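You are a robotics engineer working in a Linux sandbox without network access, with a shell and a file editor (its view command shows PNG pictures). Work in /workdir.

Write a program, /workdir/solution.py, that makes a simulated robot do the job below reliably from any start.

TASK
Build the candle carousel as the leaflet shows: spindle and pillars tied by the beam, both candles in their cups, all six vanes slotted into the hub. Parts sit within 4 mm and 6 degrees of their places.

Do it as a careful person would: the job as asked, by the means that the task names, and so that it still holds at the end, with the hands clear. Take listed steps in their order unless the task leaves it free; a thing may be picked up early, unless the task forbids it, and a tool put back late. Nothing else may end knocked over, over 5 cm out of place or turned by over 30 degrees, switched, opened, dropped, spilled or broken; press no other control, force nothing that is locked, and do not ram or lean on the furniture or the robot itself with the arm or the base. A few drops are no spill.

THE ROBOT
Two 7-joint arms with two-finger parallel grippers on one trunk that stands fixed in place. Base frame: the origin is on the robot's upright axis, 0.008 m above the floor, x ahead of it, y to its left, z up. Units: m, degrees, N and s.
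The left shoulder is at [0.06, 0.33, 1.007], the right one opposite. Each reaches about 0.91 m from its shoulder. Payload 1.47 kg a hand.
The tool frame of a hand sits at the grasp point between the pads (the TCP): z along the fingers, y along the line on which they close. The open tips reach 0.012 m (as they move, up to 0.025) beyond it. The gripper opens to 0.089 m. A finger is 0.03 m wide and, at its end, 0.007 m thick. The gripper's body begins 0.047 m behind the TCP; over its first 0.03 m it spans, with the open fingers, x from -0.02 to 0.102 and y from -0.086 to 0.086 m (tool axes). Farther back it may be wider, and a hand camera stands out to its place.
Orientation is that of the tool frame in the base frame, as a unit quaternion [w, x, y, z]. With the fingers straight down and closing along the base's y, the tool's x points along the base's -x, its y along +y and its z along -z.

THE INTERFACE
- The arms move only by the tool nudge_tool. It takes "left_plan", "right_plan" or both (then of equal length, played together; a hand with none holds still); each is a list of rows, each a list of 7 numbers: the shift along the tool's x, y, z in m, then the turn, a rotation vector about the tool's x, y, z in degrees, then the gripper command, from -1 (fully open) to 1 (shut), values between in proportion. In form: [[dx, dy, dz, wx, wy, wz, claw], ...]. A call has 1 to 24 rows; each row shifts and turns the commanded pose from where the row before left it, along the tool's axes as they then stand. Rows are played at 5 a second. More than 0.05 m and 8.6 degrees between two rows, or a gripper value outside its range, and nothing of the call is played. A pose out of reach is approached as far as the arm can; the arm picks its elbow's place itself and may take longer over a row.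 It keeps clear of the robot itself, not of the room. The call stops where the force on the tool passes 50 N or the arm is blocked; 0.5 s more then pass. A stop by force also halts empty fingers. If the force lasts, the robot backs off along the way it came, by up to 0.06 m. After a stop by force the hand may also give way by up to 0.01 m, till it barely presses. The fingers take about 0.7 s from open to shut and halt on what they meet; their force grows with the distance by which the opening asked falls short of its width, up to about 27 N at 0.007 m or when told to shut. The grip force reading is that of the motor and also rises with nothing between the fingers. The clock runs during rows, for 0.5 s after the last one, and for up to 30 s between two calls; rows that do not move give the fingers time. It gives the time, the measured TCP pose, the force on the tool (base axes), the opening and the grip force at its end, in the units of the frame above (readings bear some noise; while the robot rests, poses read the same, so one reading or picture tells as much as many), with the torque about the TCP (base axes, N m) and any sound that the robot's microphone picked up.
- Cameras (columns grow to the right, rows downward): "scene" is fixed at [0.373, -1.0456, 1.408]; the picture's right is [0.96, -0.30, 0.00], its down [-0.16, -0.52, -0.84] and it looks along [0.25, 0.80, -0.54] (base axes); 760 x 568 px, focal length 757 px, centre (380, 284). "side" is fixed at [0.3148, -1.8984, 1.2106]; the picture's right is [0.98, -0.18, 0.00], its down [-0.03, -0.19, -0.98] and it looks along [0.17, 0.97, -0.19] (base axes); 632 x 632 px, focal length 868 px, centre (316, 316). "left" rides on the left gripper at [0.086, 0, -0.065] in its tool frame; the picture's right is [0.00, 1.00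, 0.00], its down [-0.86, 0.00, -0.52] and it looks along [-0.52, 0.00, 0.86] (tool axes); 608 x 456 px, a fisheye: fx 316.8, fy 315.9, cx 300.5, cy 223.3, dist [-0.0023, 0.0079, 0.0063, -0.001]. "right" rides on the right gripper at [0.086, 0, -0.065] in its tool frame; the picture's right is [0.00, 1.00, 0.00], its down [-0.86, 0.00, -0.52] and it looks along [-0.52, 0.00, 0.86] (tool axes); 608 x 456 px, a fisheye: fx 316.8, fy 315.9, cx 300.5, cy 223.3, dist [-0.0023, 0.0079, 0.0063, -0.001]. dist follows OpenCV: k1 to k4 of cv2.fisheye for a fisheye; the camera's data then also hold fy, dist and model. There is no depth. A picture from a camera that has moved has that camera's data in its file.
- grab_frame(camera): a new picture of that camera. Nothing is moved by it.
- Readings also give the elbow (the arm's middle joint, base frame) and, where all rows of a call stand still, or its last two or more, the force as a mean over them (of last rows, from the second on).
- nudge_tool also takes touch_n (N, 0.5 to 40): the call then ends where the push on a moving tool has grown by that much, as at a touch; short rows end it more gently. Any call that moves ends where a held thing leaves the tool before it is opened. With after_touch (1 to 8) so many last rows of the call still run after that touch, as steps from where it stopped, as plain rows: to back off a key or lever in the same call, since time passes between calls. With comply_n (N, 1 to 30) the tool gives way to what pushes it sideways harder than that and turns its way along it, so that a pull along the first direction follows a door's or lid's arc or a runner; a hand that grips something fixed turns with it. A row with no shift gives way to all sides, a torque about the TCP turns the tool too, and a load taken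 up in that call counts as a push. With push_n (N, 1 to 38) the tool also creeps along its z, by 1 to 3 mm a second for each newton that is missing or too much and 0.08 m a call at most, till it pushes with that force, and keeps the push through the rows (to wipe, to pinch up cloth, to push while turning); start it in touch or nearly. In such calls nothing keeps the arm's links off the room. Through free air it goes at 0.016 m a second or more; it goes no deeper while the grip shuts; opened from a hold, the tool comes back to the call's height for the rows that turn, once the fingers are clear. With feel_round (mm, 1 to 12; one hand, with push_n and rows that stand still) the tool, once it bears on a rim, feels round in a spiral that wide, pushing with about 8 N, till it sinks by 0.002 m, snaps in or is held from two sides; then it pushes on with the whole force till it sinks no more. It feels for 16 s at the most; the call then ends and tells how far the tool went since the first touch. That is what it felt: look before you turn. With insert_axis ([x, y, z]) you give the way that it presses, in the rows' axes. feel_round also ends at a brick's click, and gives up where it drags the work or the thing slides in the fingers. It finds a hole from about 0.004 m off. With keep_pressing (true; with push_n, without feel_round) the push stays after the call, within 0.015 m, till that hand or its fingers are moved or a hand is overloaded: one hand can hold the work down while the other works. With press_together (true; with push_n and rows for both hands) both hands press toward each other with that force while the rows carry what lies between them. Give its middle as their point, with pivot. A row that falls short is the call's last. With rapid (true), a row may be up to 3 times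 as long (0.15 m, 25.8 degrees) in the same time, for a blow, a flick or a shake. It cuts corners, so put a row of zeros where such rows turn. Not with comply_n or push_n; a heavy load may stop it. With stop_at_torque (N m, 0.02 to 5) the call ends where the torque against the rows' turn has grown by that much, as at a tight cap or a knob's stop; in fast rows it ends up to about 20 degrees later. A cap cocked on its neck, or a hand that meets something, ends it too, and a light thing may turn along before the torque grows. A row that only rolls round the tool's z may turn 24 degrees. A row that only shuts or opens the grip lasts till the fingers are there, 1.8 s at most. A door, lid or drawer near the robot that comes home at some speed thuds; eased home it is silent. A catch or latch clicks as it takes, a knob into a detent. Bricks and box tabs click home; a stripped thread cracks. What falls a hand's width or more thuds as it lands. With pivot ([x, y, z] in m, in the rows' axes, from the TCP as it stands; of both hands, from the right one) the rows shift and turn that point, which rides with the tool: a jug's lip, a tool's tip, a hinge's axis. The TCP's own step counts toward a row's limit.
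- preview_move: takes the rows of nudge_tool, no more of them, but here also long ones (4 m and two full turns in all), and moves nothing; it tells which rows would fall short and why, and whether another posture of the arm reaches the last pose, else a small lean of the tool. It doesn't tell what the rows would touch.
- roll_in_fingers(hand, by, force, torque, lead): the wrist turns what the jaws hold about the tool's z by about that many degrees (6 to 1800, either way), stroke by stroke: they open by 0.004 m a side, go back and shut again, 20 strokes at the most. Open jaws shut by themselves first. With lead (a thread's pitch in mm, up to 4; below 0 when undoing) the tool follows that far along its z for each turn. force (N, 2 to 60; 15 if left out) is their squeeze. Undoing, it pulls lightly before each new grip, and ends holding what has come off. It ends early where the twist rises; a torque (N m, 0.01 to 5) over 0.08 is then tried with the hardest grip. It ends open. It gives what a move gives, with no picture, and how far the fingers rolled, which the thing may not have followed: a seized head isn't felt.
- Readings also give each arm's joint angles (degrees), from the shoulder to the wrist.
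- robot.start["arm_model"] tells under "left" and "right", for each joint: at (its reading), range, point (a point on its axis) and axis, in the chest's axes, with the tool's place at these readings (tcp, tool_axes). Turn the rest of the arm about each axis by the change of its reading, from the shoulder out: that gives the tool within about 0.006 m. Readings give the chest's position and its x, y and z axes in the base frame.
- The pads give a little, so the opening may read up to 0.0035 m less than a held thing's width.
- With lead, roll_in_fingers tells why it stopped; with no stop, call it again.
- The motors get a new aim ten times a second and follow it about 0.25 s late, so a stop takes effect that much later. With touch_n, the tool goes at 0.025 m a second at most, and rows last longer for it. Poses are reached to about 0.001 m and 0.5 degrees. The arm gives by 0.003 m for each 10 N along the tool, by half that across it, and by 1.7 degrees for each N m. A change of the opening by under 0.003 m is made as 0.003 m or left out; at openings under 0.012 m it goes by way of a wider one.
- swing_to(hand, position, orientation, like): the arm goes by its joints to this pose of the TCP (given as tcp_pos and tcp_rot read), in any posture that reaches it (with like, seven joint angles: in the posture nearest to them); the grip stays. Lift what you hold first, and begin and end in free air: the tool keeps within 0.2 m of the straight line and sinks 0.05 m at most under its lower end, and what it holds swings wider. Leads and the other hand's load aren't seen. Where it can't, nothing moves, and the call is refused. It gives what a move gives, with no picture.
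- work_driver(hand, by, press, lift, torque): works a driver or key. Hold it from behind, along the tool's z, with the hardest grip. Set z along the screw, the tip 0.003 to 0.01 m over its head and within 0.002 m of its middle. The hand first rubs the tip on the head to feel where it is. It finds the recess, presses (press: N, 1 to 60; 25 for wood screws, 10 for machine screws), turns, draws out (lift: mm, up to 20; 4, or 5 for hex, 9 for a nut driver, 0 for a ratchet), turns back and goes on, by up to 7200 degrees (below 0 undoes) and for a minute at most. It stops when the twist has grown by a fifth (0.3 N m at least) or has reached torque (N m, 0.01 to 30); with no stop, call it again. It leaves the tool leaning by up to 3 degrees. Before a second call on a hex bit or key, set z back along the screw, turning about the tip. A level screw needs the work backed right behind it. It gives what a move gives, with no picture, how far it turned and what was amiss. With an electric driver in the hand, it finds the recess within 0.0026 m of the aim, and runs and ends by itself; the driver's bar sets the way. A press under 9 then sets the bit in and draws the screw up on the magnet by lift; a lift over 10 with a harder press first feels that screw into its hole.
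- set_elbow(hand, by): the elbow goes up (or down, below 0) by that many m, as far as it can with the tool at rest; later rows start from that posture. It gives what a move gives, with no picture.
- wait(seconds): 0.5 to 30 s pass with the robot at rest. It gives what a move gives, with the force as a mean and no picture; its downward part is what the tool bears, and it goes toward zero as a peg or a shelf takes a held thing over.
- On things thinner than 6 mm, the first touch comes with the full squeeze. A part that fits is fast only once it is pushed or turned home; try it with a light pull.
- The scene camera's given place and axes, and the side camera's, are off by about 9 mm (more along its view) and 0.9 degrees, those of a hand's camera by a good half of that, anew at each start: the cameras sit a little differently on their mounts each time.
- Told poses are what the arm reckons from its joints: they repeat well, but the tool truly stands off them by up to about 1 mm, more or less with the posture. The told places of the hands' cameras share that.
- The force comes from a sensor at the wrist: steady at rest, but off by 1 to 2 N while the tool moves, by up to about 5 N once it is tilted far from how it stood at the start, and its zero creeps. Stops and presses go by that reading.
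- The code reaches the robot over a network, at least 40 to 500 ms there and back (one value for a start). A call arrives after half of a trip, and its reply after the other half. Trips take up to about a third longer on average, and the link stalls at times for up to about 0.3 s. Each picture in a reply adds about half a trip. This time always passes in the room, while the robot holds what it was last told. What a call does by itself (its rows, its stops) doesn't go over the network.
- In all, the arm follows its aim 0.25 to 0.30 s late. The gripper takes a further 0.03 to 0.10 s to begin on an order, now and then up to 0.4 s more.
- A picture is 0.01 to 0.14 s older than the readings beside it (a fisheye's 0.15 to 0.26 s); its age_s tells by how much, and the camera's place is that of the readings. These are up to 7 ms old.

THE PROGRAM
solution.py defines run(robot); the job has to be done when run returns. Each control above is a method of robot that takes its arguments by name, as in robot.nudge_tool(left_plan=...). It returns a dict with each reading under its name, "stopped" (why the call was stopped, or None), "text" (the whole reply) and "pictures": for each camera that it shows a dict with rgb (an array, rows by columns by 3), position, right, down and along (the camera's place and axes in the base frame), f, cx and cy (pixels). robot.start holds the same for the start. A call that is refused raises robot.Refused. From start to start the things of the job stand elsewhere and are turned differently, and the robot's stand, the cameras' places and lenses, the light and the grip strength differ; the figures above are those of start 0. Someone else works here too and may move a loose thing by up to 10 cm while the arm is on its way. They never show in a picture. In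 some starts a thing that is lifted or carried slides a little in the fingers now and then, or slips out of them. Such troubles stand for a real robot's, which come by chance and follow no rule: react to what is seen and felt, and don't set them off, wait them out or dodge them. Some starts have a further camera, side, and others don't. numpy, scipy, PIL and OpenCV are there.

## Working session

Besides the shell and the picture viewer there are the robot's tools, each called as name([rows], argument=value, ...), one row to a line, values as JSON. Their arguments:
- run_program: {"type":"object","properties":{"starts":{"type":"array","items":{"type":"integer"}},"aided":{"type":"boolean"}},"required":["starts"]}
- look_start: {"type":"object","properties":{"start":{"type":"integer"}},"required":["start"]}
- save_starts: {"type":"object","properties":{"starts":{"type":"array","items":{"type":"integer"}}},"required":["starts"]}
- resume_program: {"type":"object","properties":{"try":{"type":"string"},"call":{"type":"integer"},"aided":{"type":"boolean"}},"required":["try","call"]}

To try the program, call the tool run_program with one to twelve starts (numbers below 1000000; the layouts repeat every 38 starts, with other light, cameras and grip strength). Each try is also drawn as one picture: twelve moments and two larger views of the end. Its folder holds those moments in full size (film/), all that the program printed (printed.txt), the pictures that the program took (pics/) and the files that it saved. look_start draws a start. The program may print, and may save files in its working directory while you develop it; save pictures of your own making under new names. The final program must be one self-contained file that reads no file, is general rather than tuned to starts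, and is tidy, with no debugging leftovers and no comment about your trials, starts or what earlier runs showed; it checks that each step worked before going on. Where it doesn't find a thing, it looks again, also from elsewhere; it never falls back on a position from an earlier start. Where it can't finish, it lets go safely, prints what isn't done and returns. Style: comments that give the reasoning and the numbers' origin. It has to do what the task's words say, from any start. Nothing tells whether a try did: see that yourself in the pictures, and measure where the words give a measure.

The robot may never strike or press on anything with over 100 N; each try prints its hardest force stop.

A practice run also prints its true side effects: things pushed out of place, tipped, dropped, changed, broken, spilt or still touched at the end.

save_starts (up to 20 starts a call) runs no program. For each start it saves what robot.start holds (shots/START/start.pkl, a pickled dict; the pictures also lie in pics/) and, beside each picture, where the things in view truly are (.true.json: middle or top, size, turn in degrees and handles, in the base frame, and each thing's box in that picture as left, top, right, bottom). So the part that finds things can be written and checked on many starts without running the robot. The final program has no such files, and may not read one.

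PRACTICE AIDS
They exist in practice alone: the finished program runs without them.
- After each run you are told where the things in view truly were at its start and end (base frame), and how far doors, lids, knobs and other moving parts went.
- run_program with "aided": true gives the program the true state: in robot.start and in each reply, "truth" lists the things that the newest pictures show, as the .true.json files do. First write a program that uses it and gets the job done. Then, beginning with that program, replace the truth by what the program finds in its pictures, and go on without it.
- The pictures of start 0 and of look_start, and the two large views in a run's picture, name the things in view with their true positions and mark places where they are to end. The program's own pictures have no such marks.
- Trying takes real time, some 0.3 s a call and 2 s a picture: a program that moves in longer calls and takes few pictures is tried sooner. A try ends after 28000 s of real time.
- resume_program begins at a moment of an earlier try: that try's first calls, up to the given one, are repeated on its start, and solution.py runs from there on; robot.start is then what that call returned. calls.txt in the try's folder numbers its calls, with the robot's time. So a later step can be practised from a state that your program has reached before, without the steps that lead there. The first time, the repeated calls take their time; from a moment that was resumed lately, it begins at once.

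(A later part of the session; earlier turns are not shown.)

```bash
cd /workdir && cat src/h_scene.py src/i_plan.py
```

```text
# ======================================================================================
# The scene: what lies where, and what is built
# ======================================================================================

MOUNT_DOUBT = doubt((4, 4, 7), 0.5)    # a good half of the fixed cameras' 9 mm and 0.9 degrees
STANCE_DOUBT = doubt(0.7, 0.2)         # the tool stands off its told pose by up to about 1 mm
# How a seated part can shift and lean, with about 0.5 mm of play all round in each joint.
PLAY = {
    SPINDLE: doubt(0.3, (1, 1, 0.01)), PILLAR: doubt(0.3, (0.4, 0.4, 0.01)), CANDLE: doubt(0.4, (1, 1, 0.01)),
    BEAM: doubt(0.7, 0.5), HUB: doubt((1, 1, 0.4), (2.5, 2.5, 4), raised(HUB_HOLE)), VANE: doubt(0.3, 2.5),
}
SEAT_DOUBT = doubt((0.5, 0.5, 2), 0.2)        # a part may have stopped short of the bottom
SWAY_DOUBT = doubt((5, 5, 0), (0, 0, 3))      # the frame's top can go 12 mm aside
SURE = 0.5    # the share of a thing's outline that has to show for it to count as seen

# Rounds of places to look from: x, y toward the arm's side, and the tool's yaw and pitch.
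# Each round is a zigzag, so that no two things stay in line with all of its views.
LOOKOUTS = [((0.64, 0.45, -20, 32), (0.62, 0.05, -50, 30), (0.42, 0.2, 0, 48)),
            ((0.4, 0.5, -30, 25), (0.66, 0.25, 10, 40), (0.36, 0.02, -20, 35)),
            ((0.52, 0.62, -50, 40), (0.7, 0.14, -25, 28), (0.3, 0.3, -10, 30))]


def lifted(pose, height):
    return shift(z=height) @ pose


def swayed(shape, seat, sway):
    """A seat when the frame leans so that the needle's tip is off by sway.

    The frame stands upright by its own weight, but if the loaded hub is pushed about 5 mm
    aside, it sags to the end of its play and stays there.
    """
    foot = shift(*seat[:2, 3]) @ raised(NEEDLE_TIP - SPINDLE_LENGTH)
    leaning = foot @ twist(np.r_[0, 0, 0, np.cross(Z, sway) / (SPINDLE_LENGTH * MM)]) @ inverse(foot) @ seat
    if shape is BEAM:
        leaning[:3, :3] = seat[:3, :3]
    return seat if shape in (CANDLE, VANE) else leaning


def sway_of(part):
    """The frame's sway going by the spindle, the beam or the hub; a small one is only their play."""
    middle = apply(part.pose, part.shape.middle)
    sway = middle * [1, 1, 0] * SPINDLE_LENGTH / (middle[2] / MM + SPINDLE_LENGTH - NEEDLE_TIP)
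    return sway * (length(sway) > 3.5 * MM)


class Scene(Cell):
    def __init__(self, robot):
        super().__init__(robot)
        self.base = self.leaflet = None
        self.sway = np.zeros(3)
        self.lookouts = itertools.cycle(LOOKOUTS)
        # Till the table is found, all below the shoulders counts as taken.
        self.table = Table(self.arms[0].shoulder[2] - 0.03)

    def seated(self, shape):
        return [thing for thing in self.things if thing.shape is shape and thing.bearer]

    def loose(self, shape):
        return [thing for thing in self.things if thing.shape is shape and not thing.bearer]

    def missing(self, shape):
        return len(SEATS[shape]) - len(self.seated(shape) + self.loose(shape))

    def bearer_for(self, shape):
        return next(iter(self.seated(HUB)), None) if shape is VANE else self.base

    def free_seats(self, shape):
        return [seat for seat in SEATS[shape]
                if all(apart(seat, part.pose)[0] > 20 * MM for part in self.seated(shape))]

    def nominal(self, part):
        """The seat that a borne part is nearest to, turned as the part is where it is free to turn."""
        seat = swayed(part.shape, min(SEATS[part.shape], key=lambda pose: apart(pose, part.pose)[0]), self.sway)
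        spin = bearing((inverse(seat) @ part.pose)[:, 0])
        count = len(SPINS[part.shape])
        return seat @ turn(Z, spin if count == len(ROUND) else spin - wrap(spin, 360 / count))

    def at_home(self, part):
        """Whether a borne part is down in its seat, with a margin on the 4 mm that are allowed."""
        distance, angle = apart(self.nominal(part), part.pose)
        return (part.pose - self.nominal(part))[2, 3] < 2.7 * MM and distance < 6 * MM and angle < 7

    def with_borne(self, thing):
        return [each for each in self.things if thing in each.chain()]

    # ---- the whole table ----

    def survey(self):
        """Find everything anew, from more and more places while a part is missing."""
        views = []
        for _ in LOOKOUTS:
            views += self.look_round(next(self.lookouts))
            self.read_survey(views)
            if not any(self.missing(shape) for shape in SEATS):
                return
        if not self.base:
            raise Mishap('the base was not found')

    def look_round(self, lookouts):
        views = []
        for arm in self.arms:
            if not arm.load:
                arm.set_gap(Arm.OPEN)
            for x, y, yaw, pitch in lookouts:
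                pose = (shift(x, y * arm.side, arm.shoulder[2] + 0.09)
                        @ turn(Z, yaw * arm.side) @ turn(Y, -pitch) @ DOWN)
                if self.route(arm, pose, arm.postures(pose[None])[0][0]):
                    self.travel(arm, pose)
                    views += self.look(arm)
            self.park(arm)
        return views

    def read_survey(self, views):
        first = self.base is None
        if first:
            self.find_mounts(views)
        # The chart covers what the arms can reach.
        chart = Chart(views, (0.22, -0.85), (1.05, 0.85))
        if first:
            shoulder = self.arms[0].shoulder
            height = chart.table_height(shoulder[2] - 0.4, shoulder[2] - 0.15)
            self.table = Table(height, chart.table_outline(height))
        if not self.find_base(chart, first):
            return
        believed = {shape: self.seated(shape) for shape in SEATS}
        planks = {shape: self.loose(shape) for shape in (BLOCK, RAIL)}
        self.things = [self.base] + [arm.load for arm in self.arms if arm.load]
        self.find_built(views, believed)
        self.find_leaflet(chart)
        for shape, former in planks.items():
            self.things += find(chart, shape, RESTS[shape], self.table, self.things) or former
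        for rests in (LAID_OUT, RESTS):
            for shape in (SPINDLE, PILLAR, BEAM, HUB, CANDLE, VANE):
                if self.missing(shape):
                    self.things += find(chart, shape, rests[shape], self.table, self.things, self.missing(shape))
        log('SURVEY', len(views), [(t.shape.name[:2] + '+' * bool(t.bearer), *(apply(t.place, t.shape.middle) * 1e3).round().astype(int).tolist()) for t in self.things])  # DEV

    def find_mounts(self, views):
        """Each camera sits a little off its told place; its own fingers show by how much."""
        for arm in self.arms:
            own = [view for view in views if view.arm is arm]
            for reach, share in ((45, 1.0), (15, 0.1)):
                Fit(own, {arm.mount: share * doubt((4, 4, 7), 0.05)}).hunt(arm.mount, [arm.hand], reach)
            Fit(own, {arm.mount: MOUNT_DOUBT}).settle([arm.hand])

    def find_base(self, chart, first):
        """The first time, the base also gives the table's height and settles the cameras' mounts."""
        base, views, fits = self.base or Thing(BASE, None), chart.views, []
        poses = [pose for _, pose in chart.candidates(BASE, RESTS[BASE], self.table)[:2]]
        for base.pose in poses + [base.pose] * (not first):
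            spread = level_doubt(base, (3, 3, 5 if first else 0.2), (0.01, 0.01, 2))
            fits.append((refine(views, base, self.with_borne(base), spread)[0], base.pose))
        share, base.pose = max(fits, key=lambda fit: fit[0], default=(0, None))
        if share < SURE / 2:
            return False
        doubts = {base: spread} | {view.errors[view.arm]: STANCE_DOUBT / 9 for view in views}
        doubts |= {arm.mount: MOUNT_DOUBT for arm in self.arms if first}
        Fit(views, doubts, self.with_borne(base)).settle([base, *views[0].hands * first], (6, 3, 2))
        self.base, self.table.height = base, base.pose[2, 3]
        log('base', base.pose[:3, 3] * 1e3, '%.2f %d' % agreement(views, base, self.with_borne(base)), *[mmdeg(inverse(a.told_mount) @ a.mount.pose) for a in self.arms])  # DEV
        return True

    def find_leaflet(self, chart):
        """Its long edges fit anywhere along themselves, so it is placed by its paint."""
        if not self.leaflet or gone(chart.views, self.leaflet, self.things):
            for _, pose in chart.candidates(LEAFLET, RESTS[LEAFLET], self.table)[:1]:
                self.leaflet = Thing(LEAFLET, pose)
                refine(chart.views, self.leaflet, self.things, doubt((15, 15, 0.5), (0.05, 0.05, 3)), 35)
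        self.things += filter(None, [self.leaflet])

    def find_built(self, views, believed):
        """The parts in their seats, from the top down, so that what hides a part is known
        before that part is judged. The spindle shows best whether the frame leans."""
        spindle = Thing(SPINDLE, SEATS[SPINDLE][0], bearer=self.base)
        share, _ = refine(views, spindle, self.things, doubt((0.5, 0.5, 1), 2), 16)
        self.sway = sway_of(spindle) * (share > SURE)
        for shape in (HUB, VANE, BEAM):
            self.find_seated(views, shape, believed[shape])
        self.sway *= len(self.seated(BEAM))
        for shape in (PILLAR, SPINDLE, CANDLE):
            self.find_seated(views, shape, believed[shape])
        parts = [part for part in self.things if part.bearer]
        if parts:
            Fit(views, {part: PLAY[part.shape] + SEAT_DOUBT for part in parts}, self.things,
                {part: self.nominal(part) for part in parts}).settle(parts)
        for part in parts:
            log('seat!', part.shape.name, '%.2f %d' % agreement(views, part, self.things), mmdeg(inverse(self.nominal(part)) @ part.pose))  # DEV
            if not self.at_home(part):
                part.pose, part.bearer = part.place, None

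    def find_seated(self, views, shape, believed):
        """Try a part in each seat. As many as were believed to be there need less proof."""
        bearer, fits = self.bearer_for(shape), []
        for seat in SEATS[shape] if bearer else ():
            parts = [Thing(shape, swayed(shape, seat, self.sway) @ turn(Z, spin), bearer=bearer)
                     for spin in (range(0, 60, 10) if shape is HUB else [0])]
            spread = PLAY[shape] + SEAT_DOUBT + SWAY_DOUBT / 9 * (shape in (HUB, BEAM))
            fits.append(max(((refine(views, part, self.things, spread)[0], part) for part in parts),
                            key=lambda fit: fit[0]))
        for rank, (share, part) in enumerate(sorted(fits, key=lambda fit: -fit[0])):
            log('seat?', shape.name, round(share, 2), mmdeg(inverse(self.nominal(part)) @ part.pose), self.sway * 1e3)  # DEV
            if self.missing(shape) and share > (0.35 if rank < len(believed) else SURE):
                self.things.append(part)

    # ---- the carousel ----

    def measure(self, views, part=None, spread=None):
        """Fit the carousel to close views, and with it a part that is in doubt by spread.

        The cameras' own places are fitted too, so what comes out well is how things stand to
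        each other, which is what a joint needs.
        """
        things = self.with_borne(self.base) + [part] * bool(part and not part.bearer)
        doubts = {view.errors[view.arm]: STANCE_DOUBT for view in views}
        doubts |= {thing: PLAY[thing.shape] for thing in things if thing.bearer}
        doubts[self.base] = doubt((0.5, 0.5, 0.05), (0.01, 0.01, 0.3))
        if part:
            doubts[part] = spread
        fit = Fit(views, doubts, self.things)
        # The topmost part on the spindle's axis is the one that may have moved the most.
        top = (self.seated(HUB) + self.seated(BEAM) + self.seated(SPINDLE))[:1]
        steady = [thing for thing in things if not set(thing.chain()) & {*top, part}]
        hands = [arm.hand for arm in self.arms if arm.load]
        for view in views:
            fit.hunt(view.errors[view.arm], steady, 8, [view])
        if self.seated(BEAM):
            self.follow_sway(views, *top)
        fit.priors |= {thing: self.nominal(thing) for thing in things if thing.bearer}
        fit.settle(steady + hands, (3,))
        for thing in top + [part] * bool(part and part not in top):
            fit.hunt(thing, self.with_borne(thing), 24)
        covariances = fit.settle(things + hands, (3, 2, 2))
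        for t in {*top, part} - {None}:  # DEV
            log('  measured', t.shape.name, ['%.2f %d' % agreement([v], t, self.things) for v in views], mmdeg(inverse(fit.priors[t]) @ t.pose), np.sqrt(np.diag(covariances[t]))[:3] * 1e3, self.sway * 1e3 if self.sway.any() else '')  # DEV
        log('  errors', *[mmdeg(v.errors[v.arm].pose).round(1) for v in views])  # DEV
        log('  shares', *[t.shape.name[:2] + ' %.2f/%d' % agreement(views, t, self.things) for t in things])  # DEV
        snap(views, hands + things + [part] * bool(part), self.things)  # DEV
        for thing in things:
            if thing is not part and gone(views, thing, self.things):
                raise Mishap(f'the {thing.shape.name} is not where it was')

    def follow_sway(self, views, top):
        """If the hub or the beam is not about where it was, seek it farther off, and let the
        rest of the frame lean with it."""
        for spread, reach in ((PLAY[top.shape], 24), (PLAY[top.shape] + SWAY_DOUBT, 50), (PLAY[top.shape], 16)):
            Fit(views, {top: spread}, self.things).hunt(top, self.with_borne(top), reach)
            if agreement(views, top, self.things)[0] > SURE:
                break
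        self.sway = sway_of(top)
        for part in self.seated(SPINDLE) + self.seated(PILLAR) + self.seated(BEAM):
            if part is not top:
                part.pose = self.nominal(part)


# ======================================================================================
# Planning: which hand takes which part, how, and where to
# ======================================================================================

STAND_OFF = 55 * MM    # the straight stretch to and from a grasp

# A part's pose, labelled so that a grasp fits it as it is, and the arm's posture there.
Stop = collections.namedtuple('Stop', 'cost pose angles')
# One carry. way is the part's pose on its bearer, or None if it is only put down to be taken anew.
Carry = collections.namedtuple('Carry', 'cost part arm grasp start end way')


class Planner(Scene):
    def efforts(self, arm, poses, gap, skip):
        """How awkward it is to hold the tool at each of poses and to get there, along the
        fingers or from above; and the postures."""
        angles, costs = np.zeros((len(poses), 7)), np.full(len(poses), np.inf)
        wrists = poses[:, :3, 3] - arm.WRIST * poses[:, :3, 2]
        open_ = (poses[:, 2, 2] < 0.1) & (length(wrists - arm.shoulder) < 0.74)
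        if open_.any():
            angles[open_], costs[open_] = arm.postures(poses[open_])
        for back, up in ((0, 0), (12, 0), (30, 0), (55, 0), (0, 25), (0, 55)):
            open_ = np.isfinite(costs)
            if open_.any():
                stations = raised(up) @ poses[open_] @ raised(-back)
                costs[open_] += 0.3 * crowding(self.clearances(arm, stations, angles[open_], gap, skip=skip), 20 * MM)
                if back + up > 50:
                    near, short = arm.solve(stations, angles[open_], 8)
                    costs[open_] += np.where(short < 1 * MM, arm.strain(near) / 4, np.inf)
        return costs, angles

    def stops(self, part, poses, labels, arm, grasp):
        """For each of the part's poses, the easiest Stop among its labels."""
        poses = (np.array(poses)[:, None] @ np.array(labels)).reshape(-1, 4, 4)
        costs, angles = self.efforts(arm, poses @ grasp.pose, grasp.gap, [part])
        best = costs.reshape(-1, len(labels)).argmin(1) + np.arange(0, len(poses), len(labels))
        return [Stop(costs[i], poses[i], angles[i]) for i in best]

    def holds(self, part):
        """The (arm, grasp, Stop) by which a part can be taken where it is."""
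        if part.holder:
            return [(part.holder, part.holder.grasp, Stop(0.0, part.place, part.holder.angles))]
        holds = [(arm, grasp, self.stops(part, [part.pose], SYMMETRIES[part.shape], arm, grasp)[0])
                 for arm, grasp in itertools.product(self.arms, GRASPS[part.shape])]
        return sorted((hold for hold in holds if np.isfinite(hold[2].cost)),
                      key=lambda hold: hold[1].cost + hold[2].cost)

    def seating(self, part, ways, arm, grasp):
        """The easiest Stop with the part in one of ways, and that way."""
        bearer = self.bearer_for(part.shape).place
        stop, = self.stops(part, [bearer], ways, arm, grasp)
        return stop if grasp.firm else stop._replace(cost=np.inf), inverse(bearer) @ stop.pose

    def direct(self, parts, ways):
        """The easiest Carry of any of parts into one of ways, or None."""
        best, least = None, np.inf
        for part in parts:
            for arm, grasp, start in self.holds(part):
                if grasp.firm and grasp.cost + start.cost < least:
                    end, way = self.seating(part, ways, arm, grasp)
                    if grasp.cost + start.cost + end.cost < least:
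                        least = grasp.cost + start.cost + end.cost
                        best = Carry(least, part, arm, grasp, start, end, way)
        return best

    def free_spots(self, part, count=2):
        """Places on the table with room all round, not far from the part or from both arms."""
        spots = np.array([(x, y, self.table.height + 10 * MM)
                          for x in np.arange(0.3, 0.75, 0.02) for y in np.arange(-0.6, 0.61, 0.02)])
        room = np.min([thing.shape.distance(apply(inverse(thing.place), spots))
                       for thing in self.standing() if thing is not part]
                      + [[self.table.room(spot) for spot in spots]], 0)
        scores = np.minimum(room, 0.11) - 0.04 * length(spots - part.place[:3, 3]) - 0.1 * length(spots[:, :2] - [0.45, 0])
        scores[room < min(part.shape.radius, 0.07) + 10 * MM] = -np.inf
        for _ in range(count):
            if np.isfinite(scores.max()):
                spot = spots[scores.argmax()]
                scores[length(spots - spot) < 0.2] = -np.inf
                yield spot[:2]

    def layovers(self, part):
        """Poses in which the part could be put down."""
        return [shift(*spot, self.table.height) @ turn(Z, yaw) @ shift(*-apply(rest, part.shape.middle)[:2]) @ rest
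                for spot in self.free_spots(part) for rest, period in LAYOVERS[part.shape]
                for yaw in np.arange(0, period, 30)]

    def indirect(self, part, ways=None):
        """The first Carry of the easiest chain that puts the part down once or twice on its way
        to one of ways; without ways, of the easiest that just puts it down. Or None."""
        layovers, labels = self.layovers(part), SYMMETRIES[part.shape]
        if not layovers:
            return None
        onward = np.zeros(len(layovers))
        if ways:
            holds = list(itertools.product(self.arms, GRASPS[part.shape]))
            there = np.array([[stop.cost + grasp.cost / 2 for stop in self.stops(part, layovers, labels, arm, grasp)]
                              for arm, grasp in holds])
            seats = np.array([self.seating(part, ways, arm, grasp)[0].cost + grasp.cost / 2 for arm, grasp in holds])
            onward = (there + seats[:, None]).min(0)
            onward = np.minimum(onward, 3 + (there + (there + onward).min(1, keepdims=True)).min(0))
        carries = [Carry(grasp.cost + start.cost + end.cost + more, part, arm, grasp, start, end, None)
                   for arm, grasp, start in self.holds(part)
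                   for end, more in zip(self.stops(part, layovers, labels, arm, grasp), onward)]
        return min((carry for carry in carries if np.isfinite(carry.cost)), key=lambda carry: carry.cost, default=None)

    def about_spindle(self, angle):
        return self.base.pose @ turn(Z, angle) @ inverse(self.base.pose)

    def stroke(self, angles):
        """The easiest way to turn the hub by one of angles with a vane for a handle:
        (cost, vane, arm, grasp, Stop, angle), or None."""
        rotor, strokes = self.with_borne(self.seated(HUB)[0]), []
        for vane, arm, grasp, angle in itertools.product(self.seated(VANE), self.arms, HANDLES, angles):
            arc = np.array([self.about_spindle(part_way) for part_way in np.linspace(0, angle, 5)])
            costs, postures = self.efforts(arm, arc @ vane.place @ grasp.pose, grasp.gap, rotor)
            # Rows can't take the arm from one kind of posture to another.
            if np.isfinite(costs.max()) and np.abs(np.diff(postures, axis=0)).max() < 15 + abs(angle) / 2:
                strokes.append((costs.max() + grasp.cost + abs(angle) / 200, vane, arm, grasp,
                                Stop(costs[0], vane.place, postures[0]), angle))
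        return min(strokes, key=lambda stroke: stroke[0], default=None)
```

```bash
cd /workdir && cat src/j_job.py; cat tp.py
```

```text
# ======================================================================================
# The job
# ======================================================================================

def ring(radius, z, x=0):
    return [(x * X + radius * heading(angle) + z * Z) * MM for angle in range(0, 360, 90)]


# A joint is made by lowering a part through depth (mm), onto what is named. sights are the
# points around it, in the part's frame, that a camera has to see.
Joint = collections.namedtuple('Joint', 'onto depth sights')
JOINTS = {
    SPINDLE: [Joint('bearing', 18, ring(7, 4))],
    PILLAR: [Joint('socket', 13, ring(9, 4))],
    CANDLE: [Joint('cup', 13.5, ring(11, 4))],
    BEAM: [Joint('needle', 12, ring(8, -6)),
           Joint('pegs', PEG, ring(13, -4, -SOCKET_SPAN) + ring(13, -4, SOCKET_SPAN))],
    HUB: [Joint('needle', HUB_HOLE, ring(8, -6))],
    VANE: [Joint('slot', 2 * VANE_HALF, ring(11, -2, -5))],
}
HOVER = 8        # mm above a joint's mouth at which the part is looked at
TOUCH = 2.5      # N: above the noise of a moving tool, and too little to shift a part in the fingers
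PATIENCE = 7     # mishaps after which a step is given up


class Job(Planner):

    # ---- taking and leaving ----

    def approach(self, part, arm, grasp, stop):
        """Put the open fingers round a part, after a last look at it from close by."""
        part.pose = part.pose @ inverse(part.place) @ stop.pose
        self.clear_away(self.other(arm))
        arm.set_gap(grasp.gap)
        self.travel(arm, stop.pose @ grasp.pose @ shift(z=-STAND_OFF), stop.angles)
        views = self.look(arm)
        if part.bearer:
            self.measure(views)
            share, count = agreement(views, part, self.things)
        else:
            share, count = refine(views, part, self.things, level_doubt(part, (2, 2, 0.2), (0.02, 0.02, 1.5)), 16)
        log('pre-grasp', part.shape.name, round(share, 2), count, mmdeg(inverse(stop.pose) @ part.place))  # DEV
        snap(views, [part], self.things)  # DEV
        if share < SURE or apart(stop.pose, part.place)[0] > 10 * MM:
            raise Mishap(f'the {part.shape.name} is not where it was')
        goal = part.place @ grasp.pose @ inverse(arm.error.pose)
        near, nearer = goal @ raised(-35), goal @ raised(-4)
        if arm.play(arm.line(near, 5) + arm.line(nearer, 5, near) + arm.line(goal, 1.5, nearer), touch_n=4):
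            if apart(goal, arm.pose)[0] > 2 * MM:
                raise Mishap(f'the fingers met something on their way to the {part.shape.name}')

    def take_hold(self, part, arm, grasp, stop):
        self.approach(part, arm, grasp, stop)
        arm.set_gap(0)
        log('gap', arm.gap, arm.force)  # DEV
        if not grasp.width - 3.5 < arm.gap < grasp.width + 1.5:
            gap = arm.gap
            arm.set_gap(max(grasp.gap, gap + 6))
            raise Mishap(f'the fingers shut to {gap:.1f} mm on the {part.shape.name}')

    def pick(self, carry):
        part, arm, grasp = carry.part, carry.arm, carry.grasp
        self.take_hold(part, arm, grasp, carry.start)
        part.pose, part.holder, arm.load, arm.grasp = inverse(grasp.pose), arm, part, grasp
        arm.move(lifted(arm.aim, 45 * MM), 5)

    def let_go(self, arm, bearer=None):
        part, arm.load = arm.load, None
        part.pose = inverse(bearer.place) @ part.place if bearer else part.place
        part.holder, part.bearer = None, bearer
        arm.set_gap(arm.grasp.gap)
        self.back_off(arm)

    @staticmethod
    def back_off(arm):
        arm.play([arm.aim @ raised(-back) for back in (3, 7, 13, 22, 36, 55)])

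    def clear_away(self, arm):
        """Park an arm, and before it the other one if that bars its way."""
        if not self.route(arm, *self.perch(arm)):
            self.park(self.other(arm))
        self.park(arm)

    def put_down(self, carry):
        arm, goal = carry.arm, carry.end.pose @ inverse(carry.part.pose)
        self.travel(arm, lifted(goal, 35 * MM), carry.end.angles)
        near = lifted(goal, 5 * MM)
        arm.play(arm.line(near, 5) + arm.line(lifted(goal, -2 * MM), 1.2, near), touch_n=TOUCH)
        log('put down', (arm.pose - goal)[:3, 3] * 1e3)  # DEV
        self.let_go(arm)
        part = carry.part
        part.pose = carry.end.pose
        if refine(self.look(arm), part, self.things, level_doubt(part, (3, 3, 0.2), (0.02, 0.02, 4)), 30)[0] < SURE:
            raise Mishap(f'the {part.shape.name} did not stay as it was put down')

    # ---- making a joint ----

    def target(self, carry, joint):
        """The part's pose with the joint made, going by the latest fit."""
        pose = self.bearer_for(carry.part.shape).place @ carry.way
        if joint.onto == 'needle':
            pose[:3, 3] = apply(self.seated(SPINDLE)[0].place, SPINDLE_LENGTH * MM * Z) - joint.depth * MM * Z
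        if joint.onto == 'pegs':
            a, b = (apply(pillar.place, PILLAR_LENGTH * MM * Z) for pillar in self.seated(PILLAR))
            pose = frame((a + b) / 2 - joint.depth * MM * Z, Z, (b - a) * np.sign((b - a) @ pose[:3, 0]))
        return pose

    def watch(self, carry, joint):
        """Views of a joint: two from the free hand, square to each other, and the holder's own."""
        arm, watcher = carry.arm, self.other(carry.arm)
        watcher.set_gap(min(watcher.asked_gap, 30))
        target = self.target(carry, joint)
        points = np.vstack([apply(pose, joint.sights) for pose in (carry.part.place, target @ raised(joint.depth))])
        covers = [(thing.shape, thing.place) for thing in (*self.things, arm.hand)]
        # The watcher also keeps clear of where the holder goes next.
        goal = target @ inverse(carry.part.pose)
        rivals = [arm.angles, *arm.solve(np.array([goal, goal @ shift(z=-STAND_OFF)]), arm.angles)[0]]
        views = []

        def dislike(sights):
            # Looking a little downward gives the plain table as a background.
            taken = [unit((view.camera[:3, 3] - points.mean(0))[:2]) for view in views]
            return 6 * (sights[:, 2] - 0.4) ** 2 + sum(6 * (unit(sights[:, :2]) @ old) ** 4 for old in taken)

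        for _ in range(2):
            pose, angles, cost = self.vantage(watcher, points, dislike, covers, rivals)
            if pose is None:
                break
            log('watch', round(cost, 2), ((pose @ watcher.mount.pose)[:3, 3] - points.mean(0)) * 1e3, angles.round())  # DEV
            if apart(pose, watcher.pose)[0] > 1 * MM:
                self.travel(watcher, pose, angles)
            views += self.look(watcher)
        return views + self.look(arm)

    def lower(self, arm, target, joint, aside):
        """Lower the held part toward target till it touches; returns how many mm it is short."""
        def station(height):
            # The hand turns only in steps of about 0.8 degrees, so its turn is taken as it is read.
            reach = (arm.load.place - arm.pose)[:3, 3]
            return shift(*apply(target, height * MM * Z) + aside - reach - arm.aim[:3, 3]) @ arm.aim

        arm.move(station(joint.depth + HOVER - 1), 5)
        # A stop comes 0.25 s late, so the rows are short at the mouth and at the bottom.
        heights = np.r_[joint.depth + np.array([4, 2, 1, 0, -1, -2]),
                        np.linspace(joint.depth - 4, 2.5, int(joint.depth / 3.5)), np.arange(1.2, -4, -1.2)]
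        f0 = arm.force  # DEV
        stopped = arm.play([station(height) for height in heights], touch_n=TOUCH)
        short = (arm.pose - station(0))[:3, 3] @ target[:3, 2] / MM
        log('peck', aside[:2] * 1e3, 'left', round(short, 1), 'of', joint.depth, bool(stopped), (arm.pose - station(short))[:2, 3] * 1e3, arm.force - f0)  # DEV
        return short

    def see_held(self, views, part):
        # Flat pads leave a part free to slide and to swivel between them, and no more.
        self.measure(views, part, doubt((2.5, 0.3, 2.5), (0.4, 3, 0.4), inverse(part.pose)))
        return agreement(views, part, self.things)[0] > SURE

    def is_made(self, carry, joint):
        """Whether the joint looks made; a part that gives way in the fingers only feels so."""
        seen = self.see_held(self.look(*self.arms), carry.part)
        distance, angle = apart(self.target(carry, joint), carry.part.place)
        log('made?', seen, mmdeg(inverse(self.target(carry, joint)) @ carry.part.place))  # DEV
        return seen and distance < 2.7 * MM and angle < 6

    def join(self, carry, joint):
        """Line the held part up by sight and lower it; where it lands on the rim, try beside."""
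        arm, part = carry.arm, carry.part
        for _ in range(3):
            if not self.see_held(self.watch(carry, joint), part):
                raise Mishap(f'the {part.shape.name} has shifted in the fingers')
            target = self.target(carry, joint)
            hover = target @ raised(joint.depth + HOVER) @ inverse(arm.error.pose @ part.pose)
            distance, angle = apart(hover, arm.pose)
            log('correction', mmdeg(inverse(arm.pose @ part.pose) @ hover @ part.pose))  # DEV
            if angle > 0.8:
                arm.move(hover, 3)
            if distance < 10 * MM and angle < 6:
                pecks = [0 * X] + [0.7 * MM * heading(angle) for angle in (0, 180, 90, 270)]
                if any(self.lower(arm, target, joint, aside) < 2.5 for aside in pecks) and self.is_made(carry, joint):
                    return
            arm.move(hover, 3)
        raise Mishap(f'the {part.shape.name} did not go onto the {joint.onto}')

    def seat(self, carry):
        arm, part = carry.arm, carry.part
        first = JOINTS[part.shape][0]
        hover = self.target(carry, first) @ raised(first.depth + HOVER) @ inverse(part.pose)
        self.travel(arm, lifted(hover, 30 * MM), carry.end.angles)
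        arm.move(hover, 5, touch_n=4)
        for joint in JOINTS[part.shape]:
            self.join(carry, joint)
        self.let_go(arm, self.bearer_for(part.shape))
        views = self.look(*self.arms)
        self.measure(views, part, PLAY[part.shape] + doubt(1, 0.5))
        log('PLACED', part.shape.name, part.pose[:3, 3] * 1e3, mmdeg(inverse(self.nominal(part)) @ part.pose))  # DEV
        if agreement(views, part, self.things)[0] < SURE or not self.at_home(part):
            raise Mishap(f'the {part.shape.name} does not sit right')

    # ---- turning the hub ----

    def turn_hub(self, angles):
        """Turn the hub by whichever of angles is easiest, or part of the way."""
        for share in (1, 1 / 2, 1 / 3):
            stroke = self.stroke([share * angle for angle in angles])
            if stroke:
                break
        else:
            raise Mishap('no hand can turn the hub')
        cost, vane, arm, grasp, stop, angle = stroke
        log('TURN', arm.name, round(cost, 2), grasp.pitch, round(angle), share)  # DEV
        hub = self.seated(HUB)[0]
        before = bearing(hub.pose[:, 0])
        self.take_hold(vane, arm, grasp, stop)
        angle += wrap(before - bearing(hub.pose[:, 0]))
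        seat = self.base.pose @ SEATS[HUB][0]
        upright = seat @ inverse(self.base.pose @ swayed(HUB, SEATS[HUB][0], self.sway))
        # The joints lag unevenly; at 2 degrees a row the tool keeps to the arc.
        arc = [self.about_spindle(part_way) @ upright for part_way in np.linspace(0, angle, 2 + int(abs(angle) / 2))]
        stopped = arm.play(arm.line(upright @ arm.aim, 1.5) + [step @ arm.aim for step in arc], touch_n=6)
        log('turned', stopped, arm.force, self.sway * 1e3)  # DEV
        arm.set_gap(grasp.gap)
        self.back_off(arm)
        if stopped:
            raise Mishap(stopped)
        hub.pose = inverse(self.base.pose) @ arc[-1] @ hub.place
        self.measure(self.look(arm))

    def askew(self):
        """The turn that brings two vanes over the beam, as the leaflet shows them from above."""
        return wrap(-bearing(self.seated(HUB)[0].pose[:, 0]), 60)

    def offer_slot(self):
        """The slots for the next vane, with the hub turned till one of them is easy to reach.

        The first three vanes go into every other slot, as in the leaflet; that keeps the hub level.
        """
        slots = self.free_seats(VANE)
        threes = [[slot for slot in SEATS[VANE][k::2] if any(slot is free for free in slots)] for k in (0, 1)]
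        if 0 < len(threes[0]) != len(threes[1]) > 0:
            slots = min(threes, key=len)
        for _ in range(3):
            now = self.direct(self.loose(VANE), slots)
            anyhow = self.direct_anywhere()
            if not self.seated(VANE) or not anyhow or (now and now.cost < anyhow.cost + 0.8):
                break
            turns = [wrap(bearing(anyhow.way[:, 0]) - bearing(slot[:, 0])) for slot in slots]
            least = min(turns, key=abs)
            # Within 20 degrees of the best side a slot is as good as there.
            self.turn_hub([angle - np.clip(angle / 2, -20, 20) for angle in turns if abs(angle) < abs(least) + 45])
        return slots

    def direct_anywhere(self):
        """The easiest Carry of a vane if a free slot faced any way wanted."""
        things = self.things
        self.things = [thing for thing in things if thing not in self.seated(VANE)]
        carry = self.direct(self.loose(VANE), [spin @ SEATS[VANE][0] for spin in ROUND])
        self.things = things
        return carry

    # ---- the steps ----

    def add(self, shape):
        """Bring a part of that shape into its seat, or a carry nearer to it."""
        parts = [part for part in self.loose(shape) if part.holder] or self.loose(shape)
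        if not parts:
            raise Mishap(f'no loose {shape.name} was found')
        if shape is VANE:
            ways = self.offer_slot()
        else:
            # The far seat first, while nothing stands in front of it.
            seat = max(self.free_seats(shape), key=lambda pose: (self.base.pose @ pose)[0, 3])
            ways = [seat @ spin for spin in SPINS[shape]]
        carry = self.direct(parts, ways)
        if not carry:
            anywhere = [spin @ SEATS[VANE][0] for spin in ROUND] if shape is VANE else ways
            carry = next(filter(None, (self.indirect(part, anywhere) for part in parts)), None)
        if not carry:
            raise Mishap(f'no hand can bring the {shape.name} to its place')
        log('PLAN', shape.name, carry.arm.name, round(carry.cost, 2), carry.grasp.pitch, carry.start.angles.round(), carry.way is not None, carry.end.angles.round())  # DEV
        if not carry.part.holder:
            self.pick(carry)
        if carry.way is None:
            self.put_down(carry)
        else:
            self.seat(carry)

    def withdraw(self):
        """Take both hands up out of the work and park them."""
        self.things = [thing for thing in self.things if not thing.holder or thing.holder.load is thing]
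        for arm in self.arms:
            if arm.load:
                arm.glide(lifted(arm.aim, 30 * MM), 5)
            elif self.clearances(arm, arm.pose[None], arm.angles[None], arm.gap).min() < 15 * MM:
                self.back_off(arm)
        for arm in self.arms:
            self.clear_away(arm)

    def build(self):
        for arm in self.arms:
            arm.glide(lifted(arm.pose, max(arm.shoulder[2] + 0.1 - arm.pose[2, 3], 0)), 40)
        mishaps, lost = collections.Counter(), True
        while True:
            shape = next((shape for shape in SEATS if self.free_seats(shape)), None)
            step = shape, len(self.seated(shape))
            try:
                if lost:
                    self.withdraw()
                    self.survey()
                    lost = False
                elif self.seated(VANE) and self.sway.any():
                    self.turn_hub([0])
                elif shape:
                    self.add(shape)
                elif abs(self.askew()) > 2.5:
                    self.turn_hub([self.askew()])
                else:
                    break
            except Mishap as mishap:
                log('MISHAP', mishap)  # DEV
                lost = True
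                mishaps[step] += 1
                if mishaps[step] >= PATIENCE - 4:
                    break
        self.withdraw()


def run(robot):
    Job(robot).build()
import sys,pickle,numpy as np
np.set_printoptions(precision=2,suppress=True,linewidth=200)
f=open('runs/'+sys.argv[1]+'/tape.pkl','rb'); pickle.load(f); i=0
while True:
    try: n,k,r=pickle.load(f)
    except EOFError: break
    i+=1
    if int(sys.argv[2])<=i<=int(sys.argv[3]):
        if isinstance(r,str): print(i,n,r); continue
        h=k.get('hand') or k.get('camera') or ('left' if 'left_plan' in k else 'right')
        if n not in('grab_frame','wait') and len(sys.argv)<6: print(i,n[:5],h,len(k.get(h+'_plan',[])),{a:b for a,b in k.items() if a[-2:]=='_n'} or '',r['t'],(r['stopped'] or '')[:50],np.array(r[h+'_tcp_pos'])*1e3,r[h+'_ft_force'],round(r[h+'_finger_gap']*1e3,1),np.array(r[h+'_joint angles']).round().astype(int).tolist(),r.get('sound') or '')
        if len(sys.argv)>4 and n=='grab_frame':
            print(i,'  ',*[(t['name'].split()[-1],*(np.array(t['centre'])*1e3).round(1).tolist(),t['yaw'],t.get('tilt')) for t in r.get('truth') or [] if any(w in t['name'].split()[-1] for w in sys.argv[4].split(','))])
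```

```bash
cd /workdir && ls runs | tail -30; for r in runs/017_* runs/018_* runs/019_*; do echo == $r; grep -E 'MISHAP|PLAN|peck|PLACED|TURN|made|put down|END' $r/log.txt | cut -c1-150 | tail -70; done | head -150
```

```text
008_start75
009_start2
010_start0
010_start11
010_start3
010_start8
011_start0
011_start11
011_start3
011_start8
012_start0
012_start11
012_start3
012_start8
013_start0
013_start11
013_start3
013_start8
014_start0
014_start11
014_start3
014_start8
015_start3
016_start3
017_start3
018_start3
019_start0
020_start0
020_start11
020_start3
== runs/017_start3
[24 601s] PLAN vane right 0.73 42 [ 24.  29.   3. 150.  40. -45.  -3.] True [ 37.   3.   0. 132.   6.   3.  -6.]
[47 666s] peck [0. 0.] left -1.0 of 11.8 True [ 0.23 -0.06] [0.1 0.3 1.3]
[52 670s] PLACED vane [12.82 22.29 15.73] [-0.14  0.05 -0.37  0.11  2.85  0.06]
[52 670s] PLAN vane left 0.9 35 [ 59.  63.  -1.  62. -47.  38.  81.] True [ 17.   6.   0. 115.  40.  49. -90.]
[76 741s] peck [0. 0.] left 10.3 of 11.8 True [ 0.49 -0.58] [-0.2  0.4  0.5]
[78 745s] peck [0.7 0. ] left 10.5 of 11.8 True [ 0.7  -0.04] [0.1 0.1 1. ]
[80 748s] peck [-0.7  0. ] left 10.2 of 11.8 True [ 0.59 -0.18] [ 0.  -0.3  0.9]
[82 753s] peck [0.  0.7] left -0.7 of 11.8 True [ 0.12 -0.31] [0.  0.1 0.8]
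[87 757s] PLACED vane [ 12.95 -22.43  15.83] [ 0.05  0.   -0.27 -0.56  2.92  0.27]
[87 757s] TURN right 0.4 35 -50 0.5
[97 789s] PLAN vane right 0.88 35 [  4.  21.   4. 157.  21. -36.  -3.] True [  22.   28.   -0.   82.   33.   73. -100.]
[120 856s] peck [0. 0.] left -0.9 of 11.8 True [0.52 0.44] [-0.2 -0.2  1.1]
[125 860s] PLACED vane [-25.98  -0.28  16.04] [ 0.13  0.28 -0.06 -0.85  2.92  0.3 ]
[125 860s] PLAN vane right 1.18 42 [ 39.  35.   2. 134.  63. -40. -15.] True [ 36.   3.   1. 127.  49.  12. -59.]
[153 920s] peck [0. 0.] left -1.3 of 11.8 True [0.06 0.23] [-0.1 -0.1  0.9]
[158 924s] PLACED vane [-12.99  22.04  14.35] [-0.27  0.23 -1.75 -0.17  1.9  -0.57]
[158 924s] TURN left 0.55 35 85 1
[169 954s] MISHAP the hub is not where it was
[226 1076s] MISHAP no loose beam was found
[246 1131s] PLAN pillar left 0.02 50 [ 26.  17.   2. 147.  12. -33.  -8.] True [ 25.  17.   1. 149.   4. -35.  -2.]
[251 1157s] MISHAP the pillar is not where it was
[268 1187s] MISHAP no hand can bring the beam to its place
[322 1321s] PLAN beam right 0.55 0 [ 36.  34.  -0.  75.   1.  72. 118.] True [ 36.  33.   0.  77.   0.  70. -61.]
[326 1347s] MISHAP the beam is not where it was
[327 1351s] END real 1034 cpu 312
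== runs/018_start3
[23 986s] TURN left 0.12 35 0 1
[34 1017s] TURN left 0.49 35 -65 0.5
[46 1050s] PLAN vane right 0.97 35 [ -6.  20.   1. 159.   7. -37.  -1.] True [ 22.  29.  -0.  80.  33.  75. -99.]
[71 1113s] peck [0. 0.] left 9.4 of 11.8 True [0.29 0.18] [0.1 0.  0.4]
[73 1117s] peck [0.7 0. ] left 10.2 of 11.8 True [ 0.38 -0.28] [-0.3 -0.1  0.5]
[75 1120s] peck [-0.7  0. ] left 10.1 of 11.8 True [ 0.78 -0.37] [-0.1 -0.1  0.9]
[77 1123s] peck [0.  0.7] left 10.0 of 11.8 True [ 0.88 -0.46] [ 0.  -0.2  1.1]
[79 1127s] peck [-0.  -0.7] left 8.8 of 11.8 True [-0.31 -0.68] [ 0.1 -0.2  0.9]
[88 1142s] MISHAP the vane is not where it was
[112 1188s] PLAN vane right 0.37 35 [-13. -42.  -0. 130.   5.  73. -14.] True [ 34.   5.   0. 121.  19.  24. -24.]
[125 1228s] peck [0. 0.] left -0.8 of 11.8 True [0.19 0.27] [ 0.  -0.1  1.2]
[128 1229s] made? True [-0.08 -0.02  0.16 -1.24 -3.28  0.03]
[133 1234s] PLACED vane [-12.74  22.28  16.06] [-0.18 -0.11 -0.04 -0.09  3.2  -0.28]
[133 1234s] PLAN vane right 1.27 42 [ -7.  67.  -0.  59.  50.  89. -92.] True [  19.   25.    0.   90.   46.   70. -104.]
[139 1257s] MISHAP the fingers met something on their way to the vane
[156 1288s] PLAN vane right 1.22 42 [ -7.  66.  -0.  60.  50.  89. -92.] True [  19.   25.    0.   90.   46.   69. -104.]
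[178 1347s] peck [0. 0.] left -1.2 of 11.8 True [ 0.71 -0.32] [-0.1  0.   1. ]
[181 1348s] made? True [ 0.18  0.54  0.51  0.02 -3.14  0.12]
[186 1354s] PLACED vane [-25.72  -0.46  16.21] [-0.13  0.46  0.11 -0.58  3.02 -0.2 ]
[186 1354s] PLAN vane left 2.65 -25 [ 47.  39.  -0. 100. -28.  36. -97.] False [ 56.  50.   0.  75. -10.  71. -29.]
[199 1395s] put down [-0.49  0.27  0.79]
[203 1399s] PLAN vane left 1.05 42 [ 48.  47.  -1. 132. -15. -56. -39.] True [ 32.  -4.  -1. 134. -49.  16.  57.]
[209 1420s] MISHAP the fingers met something on their way to the vane
[234 1462s] PLAN vane left 1.0 42 [ 48.  46.  -1. 132. -14. -56. -39.] True [ 32.  -4.  -1. 134. -47.  16.  55.]
[240 1493s] MISHAP the fingers met something on their way to the vane
[264 1531s] PLAN vane left 0.99 42 [ 48.  46.  -1. 132. -15. -56. -39.] True [ 32.  -4.  -1. 134. -46.  17.  55.]
[289 1596s] peck [0. 0.] left 9.6 of 11.8 True [ 0.31 -0.86] [0.  0.  0.9]
[291 1599s] peck [0.7 0. ] left 9.9 of 11.8 True [ 0.35 -0.5 ] [-0.3 -0.4  1.1]
[293 1603s] peck [-0.7  0. ] left 9.5 of 11.8 True [ 0.42 -0.43] [0.  0.  1.4]
[295 1606s] peck [0.  0.7] left 9.5 of 11.8 True [-0.38 -0.03] [-0.1 -0.2  0.7]
[297 1610s] peck [-0.  -0.7] left 10.4 of 11.8 True [ 0.81 -0.27] [ 0.  -0.2  0.8]
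[309 1664s] peck [0. 0.] left 11.0 of 11.8 True [ 0.25 -0.46] [-0.3  0.4  0.8]
[311 1667s] peck [0.7 0. ] left 11.1 of 11.8 True [0.15 0.35] [0.1 0.  0.8]
[313 1672s] peck [-0.7  0. ] left -0.5 of 11.8 True [-0.06 -0.29] [ 0.1 -0.1  0.8]
[316 1673s] made? False [ 0.03 -0.22 -0.84 -0.93 -2.84 -0.77]
[328 1694s] peck [0. 0.] left 10.9 of 11.8 True [0.21 0.15] [ 0.  -0.2  1. ]
[330 1697s] peck [0.7 0. ] left 11.3 of 11.8 True [0.51 0.07] [ 0.1 -0.2  1.1]
[332 1700s] peck [-0.7  0. ] left 10.5 of 11.8 True [0.81 0.32] [0.  0.2 0.7]
[334 1704s] peck [0.  0.7] left 10.5 of 11.8 True [ 0.61 -0.39] [-0.5  0.   0.8]
[336 1707s] peck [-0.  -0.7] left 10.2 of 11.8 True [0.81 0.2 ] [ 0.  -0.1  0.9]
[337 1709s] MISHAP the vane did not go onto the slot
[340 1716s] END real 1179 cpu 244
== runs/019_start0
[3 11s] END real 8 cpu 1
```

```bash
cd /workdir && cat ex9.py; head -50 runs/020_start0/log.txt | cut -c1-220
```

```text
def run(robot):
    C = Cell(robot); C.table = Table(0.9)
    for arm in C.arms: arm.glide(lifted(arm.pose, 1.12 - arm.pose[2, 3]), 40)
    for arm in C.arms: C.park(arm)
    rnd = np.random.default_rng(int(abs(C.robot.start['left_tcp_pos'][0]) * 1e4)); out = []
    for arm in C.arms:
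        arm.set_gap(12)
        for trial in range(12):
            while True:
                P = shift(rnd.uniform(.48, .68), rnd.uniform(-.1, .1), 1.0) @ turn(Z, arm.side * rnd.uniform(60, 180)) @ shift(.026) @ GRASPS[VANE][rnd.integers(2)].pose
                if arm.postures(P[None])[1][0] < 1: break
            C.travel(arm, lifted(P, .038)); arm.move(lifted(P, .008), 5, touch_n=4)
            P = shift(*rnd.normal(size=2) * .0006) @ P
            trim = np.zeros(3); es = []
            def go(*hs, **o):
                arm.play([shift(*trim) @ lifted(P, h * MM) for h in hs], **o)
                e = (arm.pose - lifted(P, hs[-1] * MM))[:3, 3]; es.append(e * 1e3); return e * [1, 1, 0]
            S = trial % 4
            if S == 0: go(7); go(4, 2); go(1, 0, -.5, touch_n=2.5); go(-2, -4, -7, touch_n=2.5); go(-7); go(-7)
            if S == 1:
                e = go(7, 4, 2)
                for _ in range(6):
                    if length(e) < .15 * MM: break
                    trim -= 0.8 * e; e = go(2)
                go(1, 0, -.5, touch_n=2.5)
            if S == 2:
                e = go(7, 4, 2)
                for _ in range(4):
                    if length(e) < .15 * MM: break
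                    trim -= e; e = go(8, 8, 6, 4, 2)
                go(1, 0, -.5, touch_n=2.5)
            if S == 3:
                go(7)
                for h in (5, 3.5, 2.5, 1.5, .5, -.5): trim -= .7 * go(h)
            log(S, arm.name, arm.angles.round(), *np.round(es, 2)); out.append((S, np.array(es)))
        C.park(arm)
    _pk.dump(out, open('out.pkl', 'wb'))
[15 26s] 0 left [  12.   38.    2.   61.   33.   91. -106.] [-0.15 -0.43 -0.36] [-0.05 -0.43  0.34] [-0.05 -0.43 -0.26] [-0.45 -0.03  0.04] [-0.35 -0.03  0.04] [-0.35 -0.03  0.04]
[25 39s] 1 left [ 20.  22.  -1.  88.  37.  61. -82.] [-0.2  -0.07  0.14] [ 0.2   0.03 -0.06] [ 0.2   0.03 -0.06] [ 0.2   0.03 -0.06] [-0.5   0.33 -0.06] [ 0.5   0.23 -0.06] [-0.9  -0.67  0.14] [-0.6  -0.67  0.24]
[33 53s] 2 left [  19.   29.    2.   74.   34.   82. -100.] [ 0.27 -0.    0.54] [-0.03  0.2  -0.26] [-0.23 -0.7  -0.36] [0.17 0.6  0.14] [-0.33 -0.2  -0.16] [ 0.17 -0.2   0.34]
[42 65s] 3 left [ 13.  10.  -4. 107.  49.  50. -86.] [0.05 0.5  0.19] [-0.25 -0.4   0.09] [0.15 0.1  0.29] [-0.05  0.2  -0.41] [ 0.05 -0.    0.19] [ 0.05  0.2  -0.11] [ 0.05  0.1  -0.11]
[50 78s] 0 left [ 29.   1.  -3. 120. -27.  28.  42.] [ 0.08 -0.35  0.34] [ 0.38 -0.05  0.44] [ 0.28 -0.25  0.24] [ 0.28  0.35 -0.56] [ 0.28  0.05 -0.06] [ 0.28  0.05 -0.06]
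[61 94s] 1 left [  16.   19.    3.   91.   42.   79. -108.] [-0.1  -0.58  0.39] [0.3  0.72 0.69] [-0.1  -0.48  0.59] [-0.1  -0.38  0.59] [ 0.2   0.42 -0.21] [ 0.1   0.22 -0.01] [ 0.1   0.22 -0.01] [0.2  0.52 0.39]
[70 111s] 2 left [ 34.  -8.   2. 129. -29.  30.  47.] [ 0.4  -0.12  0.04] [-1.    0.18 -0.16] [ 0.4  -0.12 -0.26] [-0.    0.58 -0.46] [-0.   -0.52  0.44] [ 0.2  -0.52 -0.16]
[79 124s] 3 left [ 12.  31.   1.  72.  35.  76. -93.] [ 0.02 -0.53  0.14] [ 0.12 -0.33  0.04] [ 0.12 -0.13  0.64] [-0.18 -0.33  0.54] [0.52 0.77 0.44] [-0.38 -0.33 -0.06] [-0.28 -0.13 -0.16]
[87 136s] 0 left [ 38.  11.  -3. 114.  -2.  13.   3.] [-0.5  -0.09 -0.01] [-0.4   0.01  0.09] [-0.3   0.11 -0.01] [-0.1   0.01  0.59] [-0.2   0.01  0.69] [-0.2   0.01  0.69]
[97 149s] 1 left [ 32.  -7.  -1. 130.  45.  26. -63.] [ 0.27 -0.18 -0.51] [-0.53  0.42  0.19] [ 0.47  0.02 -0.21] [ 0.37  0.02 -0.01] [-0.63  0.12  0.29] [ 0.37  0.12 -0.21] [ 0.27  0.12 -0.01] [-0.33  0.32  0.49]
[103 160s] 2 left [ 30.  -7.   0. 134. -13.  11.  16.] [ 0.12  0.52 -0.51] [-0.28 -0.68  0.09] [ 0.12  0.02 -0.01] [0.32 0.12 0.39]
[112 171s] 3 left [ 30.  -8.   2. 129. -29.  30.  47.] [-0.57 -0.08  0.44] [-0.47 -0.18  0.34] [ 0.13  0.62 -0.36] [ 0.73 -0.68 -0.06] [-0.47 -0.48 -0.16] [0.23 0.72 0.14] [ 0.03  0.52 -0.06]
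[124 188s] 0 right [ 26.   9.   0. 111.  18.  27. -29.] [ 0.05  0.13 -0.26] [0.15 0.43 0.04] [ 0.15  0.03 -0.26] [ 0.35  0.43 -0.06] [0.35 0.43 0.04] [0.35 0.43 0.04]
[134 201s] 1 right [ 24. -26.   0. 145.  27.  31. -43.] [-0.43  0.27 -0.36] [-0.33  0.27 -0.06] [ 0.97 -0.23  0.04] [-0.43  0.17 -0.36] [-0.33  0.17 -0.36] [ 1.07 -0.33  0.04] [-0.23  0.27 -0.26] [-0.03  0.07  0.44]
[142 215s] 2 right [  21.   14.    2.   98.   44.   73. -105.] [-0.1   0.22 -0.21] [ 0.3  -0.28  0.29] [-0.9   0.02  0.09] [0.9  0.52 0.09] [-0.2  -0.78  0.29] [-0.   -0.68 -0.31]
[151 227s] 3 right [ 30.   6.  -3. 114.  25.  30. -39.] [ 0.22 -0.26  0.44] [ 0.22 -0.16 -0.26] [ 0.32 -0.16  0.34] [-0.88  0.24 -0.26] [ 0.42 -0.26 -0.06] [0.12 0.04 0.14] [ 0.22 -0.06  0.14]
[159 239s] 0 right [ 40.  -1.   4. 124. -47.  27.  67.] [-0.75 -0.39 -0.31] [-0.45 -0.29 -0.11] [-0.35  0.01  0.39] [ 0.45 -0.09 -0.11] [0.35 0.01 0.19] [0.35 0.01 0.09]
[168 253s] 1 right [ 11.  40.   2.  60.  41.  83. -97.] [-0.17  0.43  0.69] [-0.27  0.43  0.79] [ 0.63 -1.27 -0.51] [-0.17  0.23 -0.51] [-0.07  0.13 -0.61] [ 0.23  0.23 -0.11]
[173 262s] 2 right [ 26.  15.  -1.  98.  36.  49. -71.] [-0.09  0.21 -0.16] [ 0.01  0.11 -0.06] [ 0.01 -0.09 -0.26]
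[182 273s] 3 right [  6.  46.   0.  50.  42.  90. -99.] [-0.18  0.08 -0.01] [0.02 0.08 0.29] [ 0.12  0.18 -0.41] [ 0.22 -0.12  0.49] [ 0.02 -0.12  0.79] [ 0.12 -0.22 -0.61] [-0.08 -0.32 -0.61]
[190 284s] 0 right [ 29.  15.   2. 105.  37.  24. -51.] [ 0.18  0.16 -0.31] [ 0.18  0.16 -0.21] [0.28 0.16 0.39] [ 0.38 -0.04 -0.01] [0.38 0.06 0.09] [0.38 0.06 0.09]
[200 298s] 1 right [ 38.  -1.  -6. 123.  -8.  23.  12.] [-0.43 -0.31 -0.16] [-0.33 -0.31  0.14] [0.97 0.49 0.14] [-0.53 -0.11  0.14] [-0.33 -0.01  0.14] [ 0.77 -0.61  0.34] [-0.43  1.09  0.14] [-0.13  0.99 -0.36]
[206 309s] 2 right [ 31.   1. -15. 121.  46.  29. -66.] [-0.38 -0.26  0.39] [ 0.42  0.24 -0.21] [0.02 0.14 0.79] [-0.08 -0.06 -0.11]
[215 320s] 3 right [ 25. -14.   0. 136.  19.  25. -28.] [ 0.09  0.02 -0.06] [ 0.19 -0.08 -0.26] [ 0.09 -0.08  0.24] [ 0.09 -0.18 -0.16] [ 0.09 -0.28  0.04] [-1.01  0.42 -0.06] [ 0.29 -0.18 -0.16]
[217 323s] END real 243 cpu 3
```

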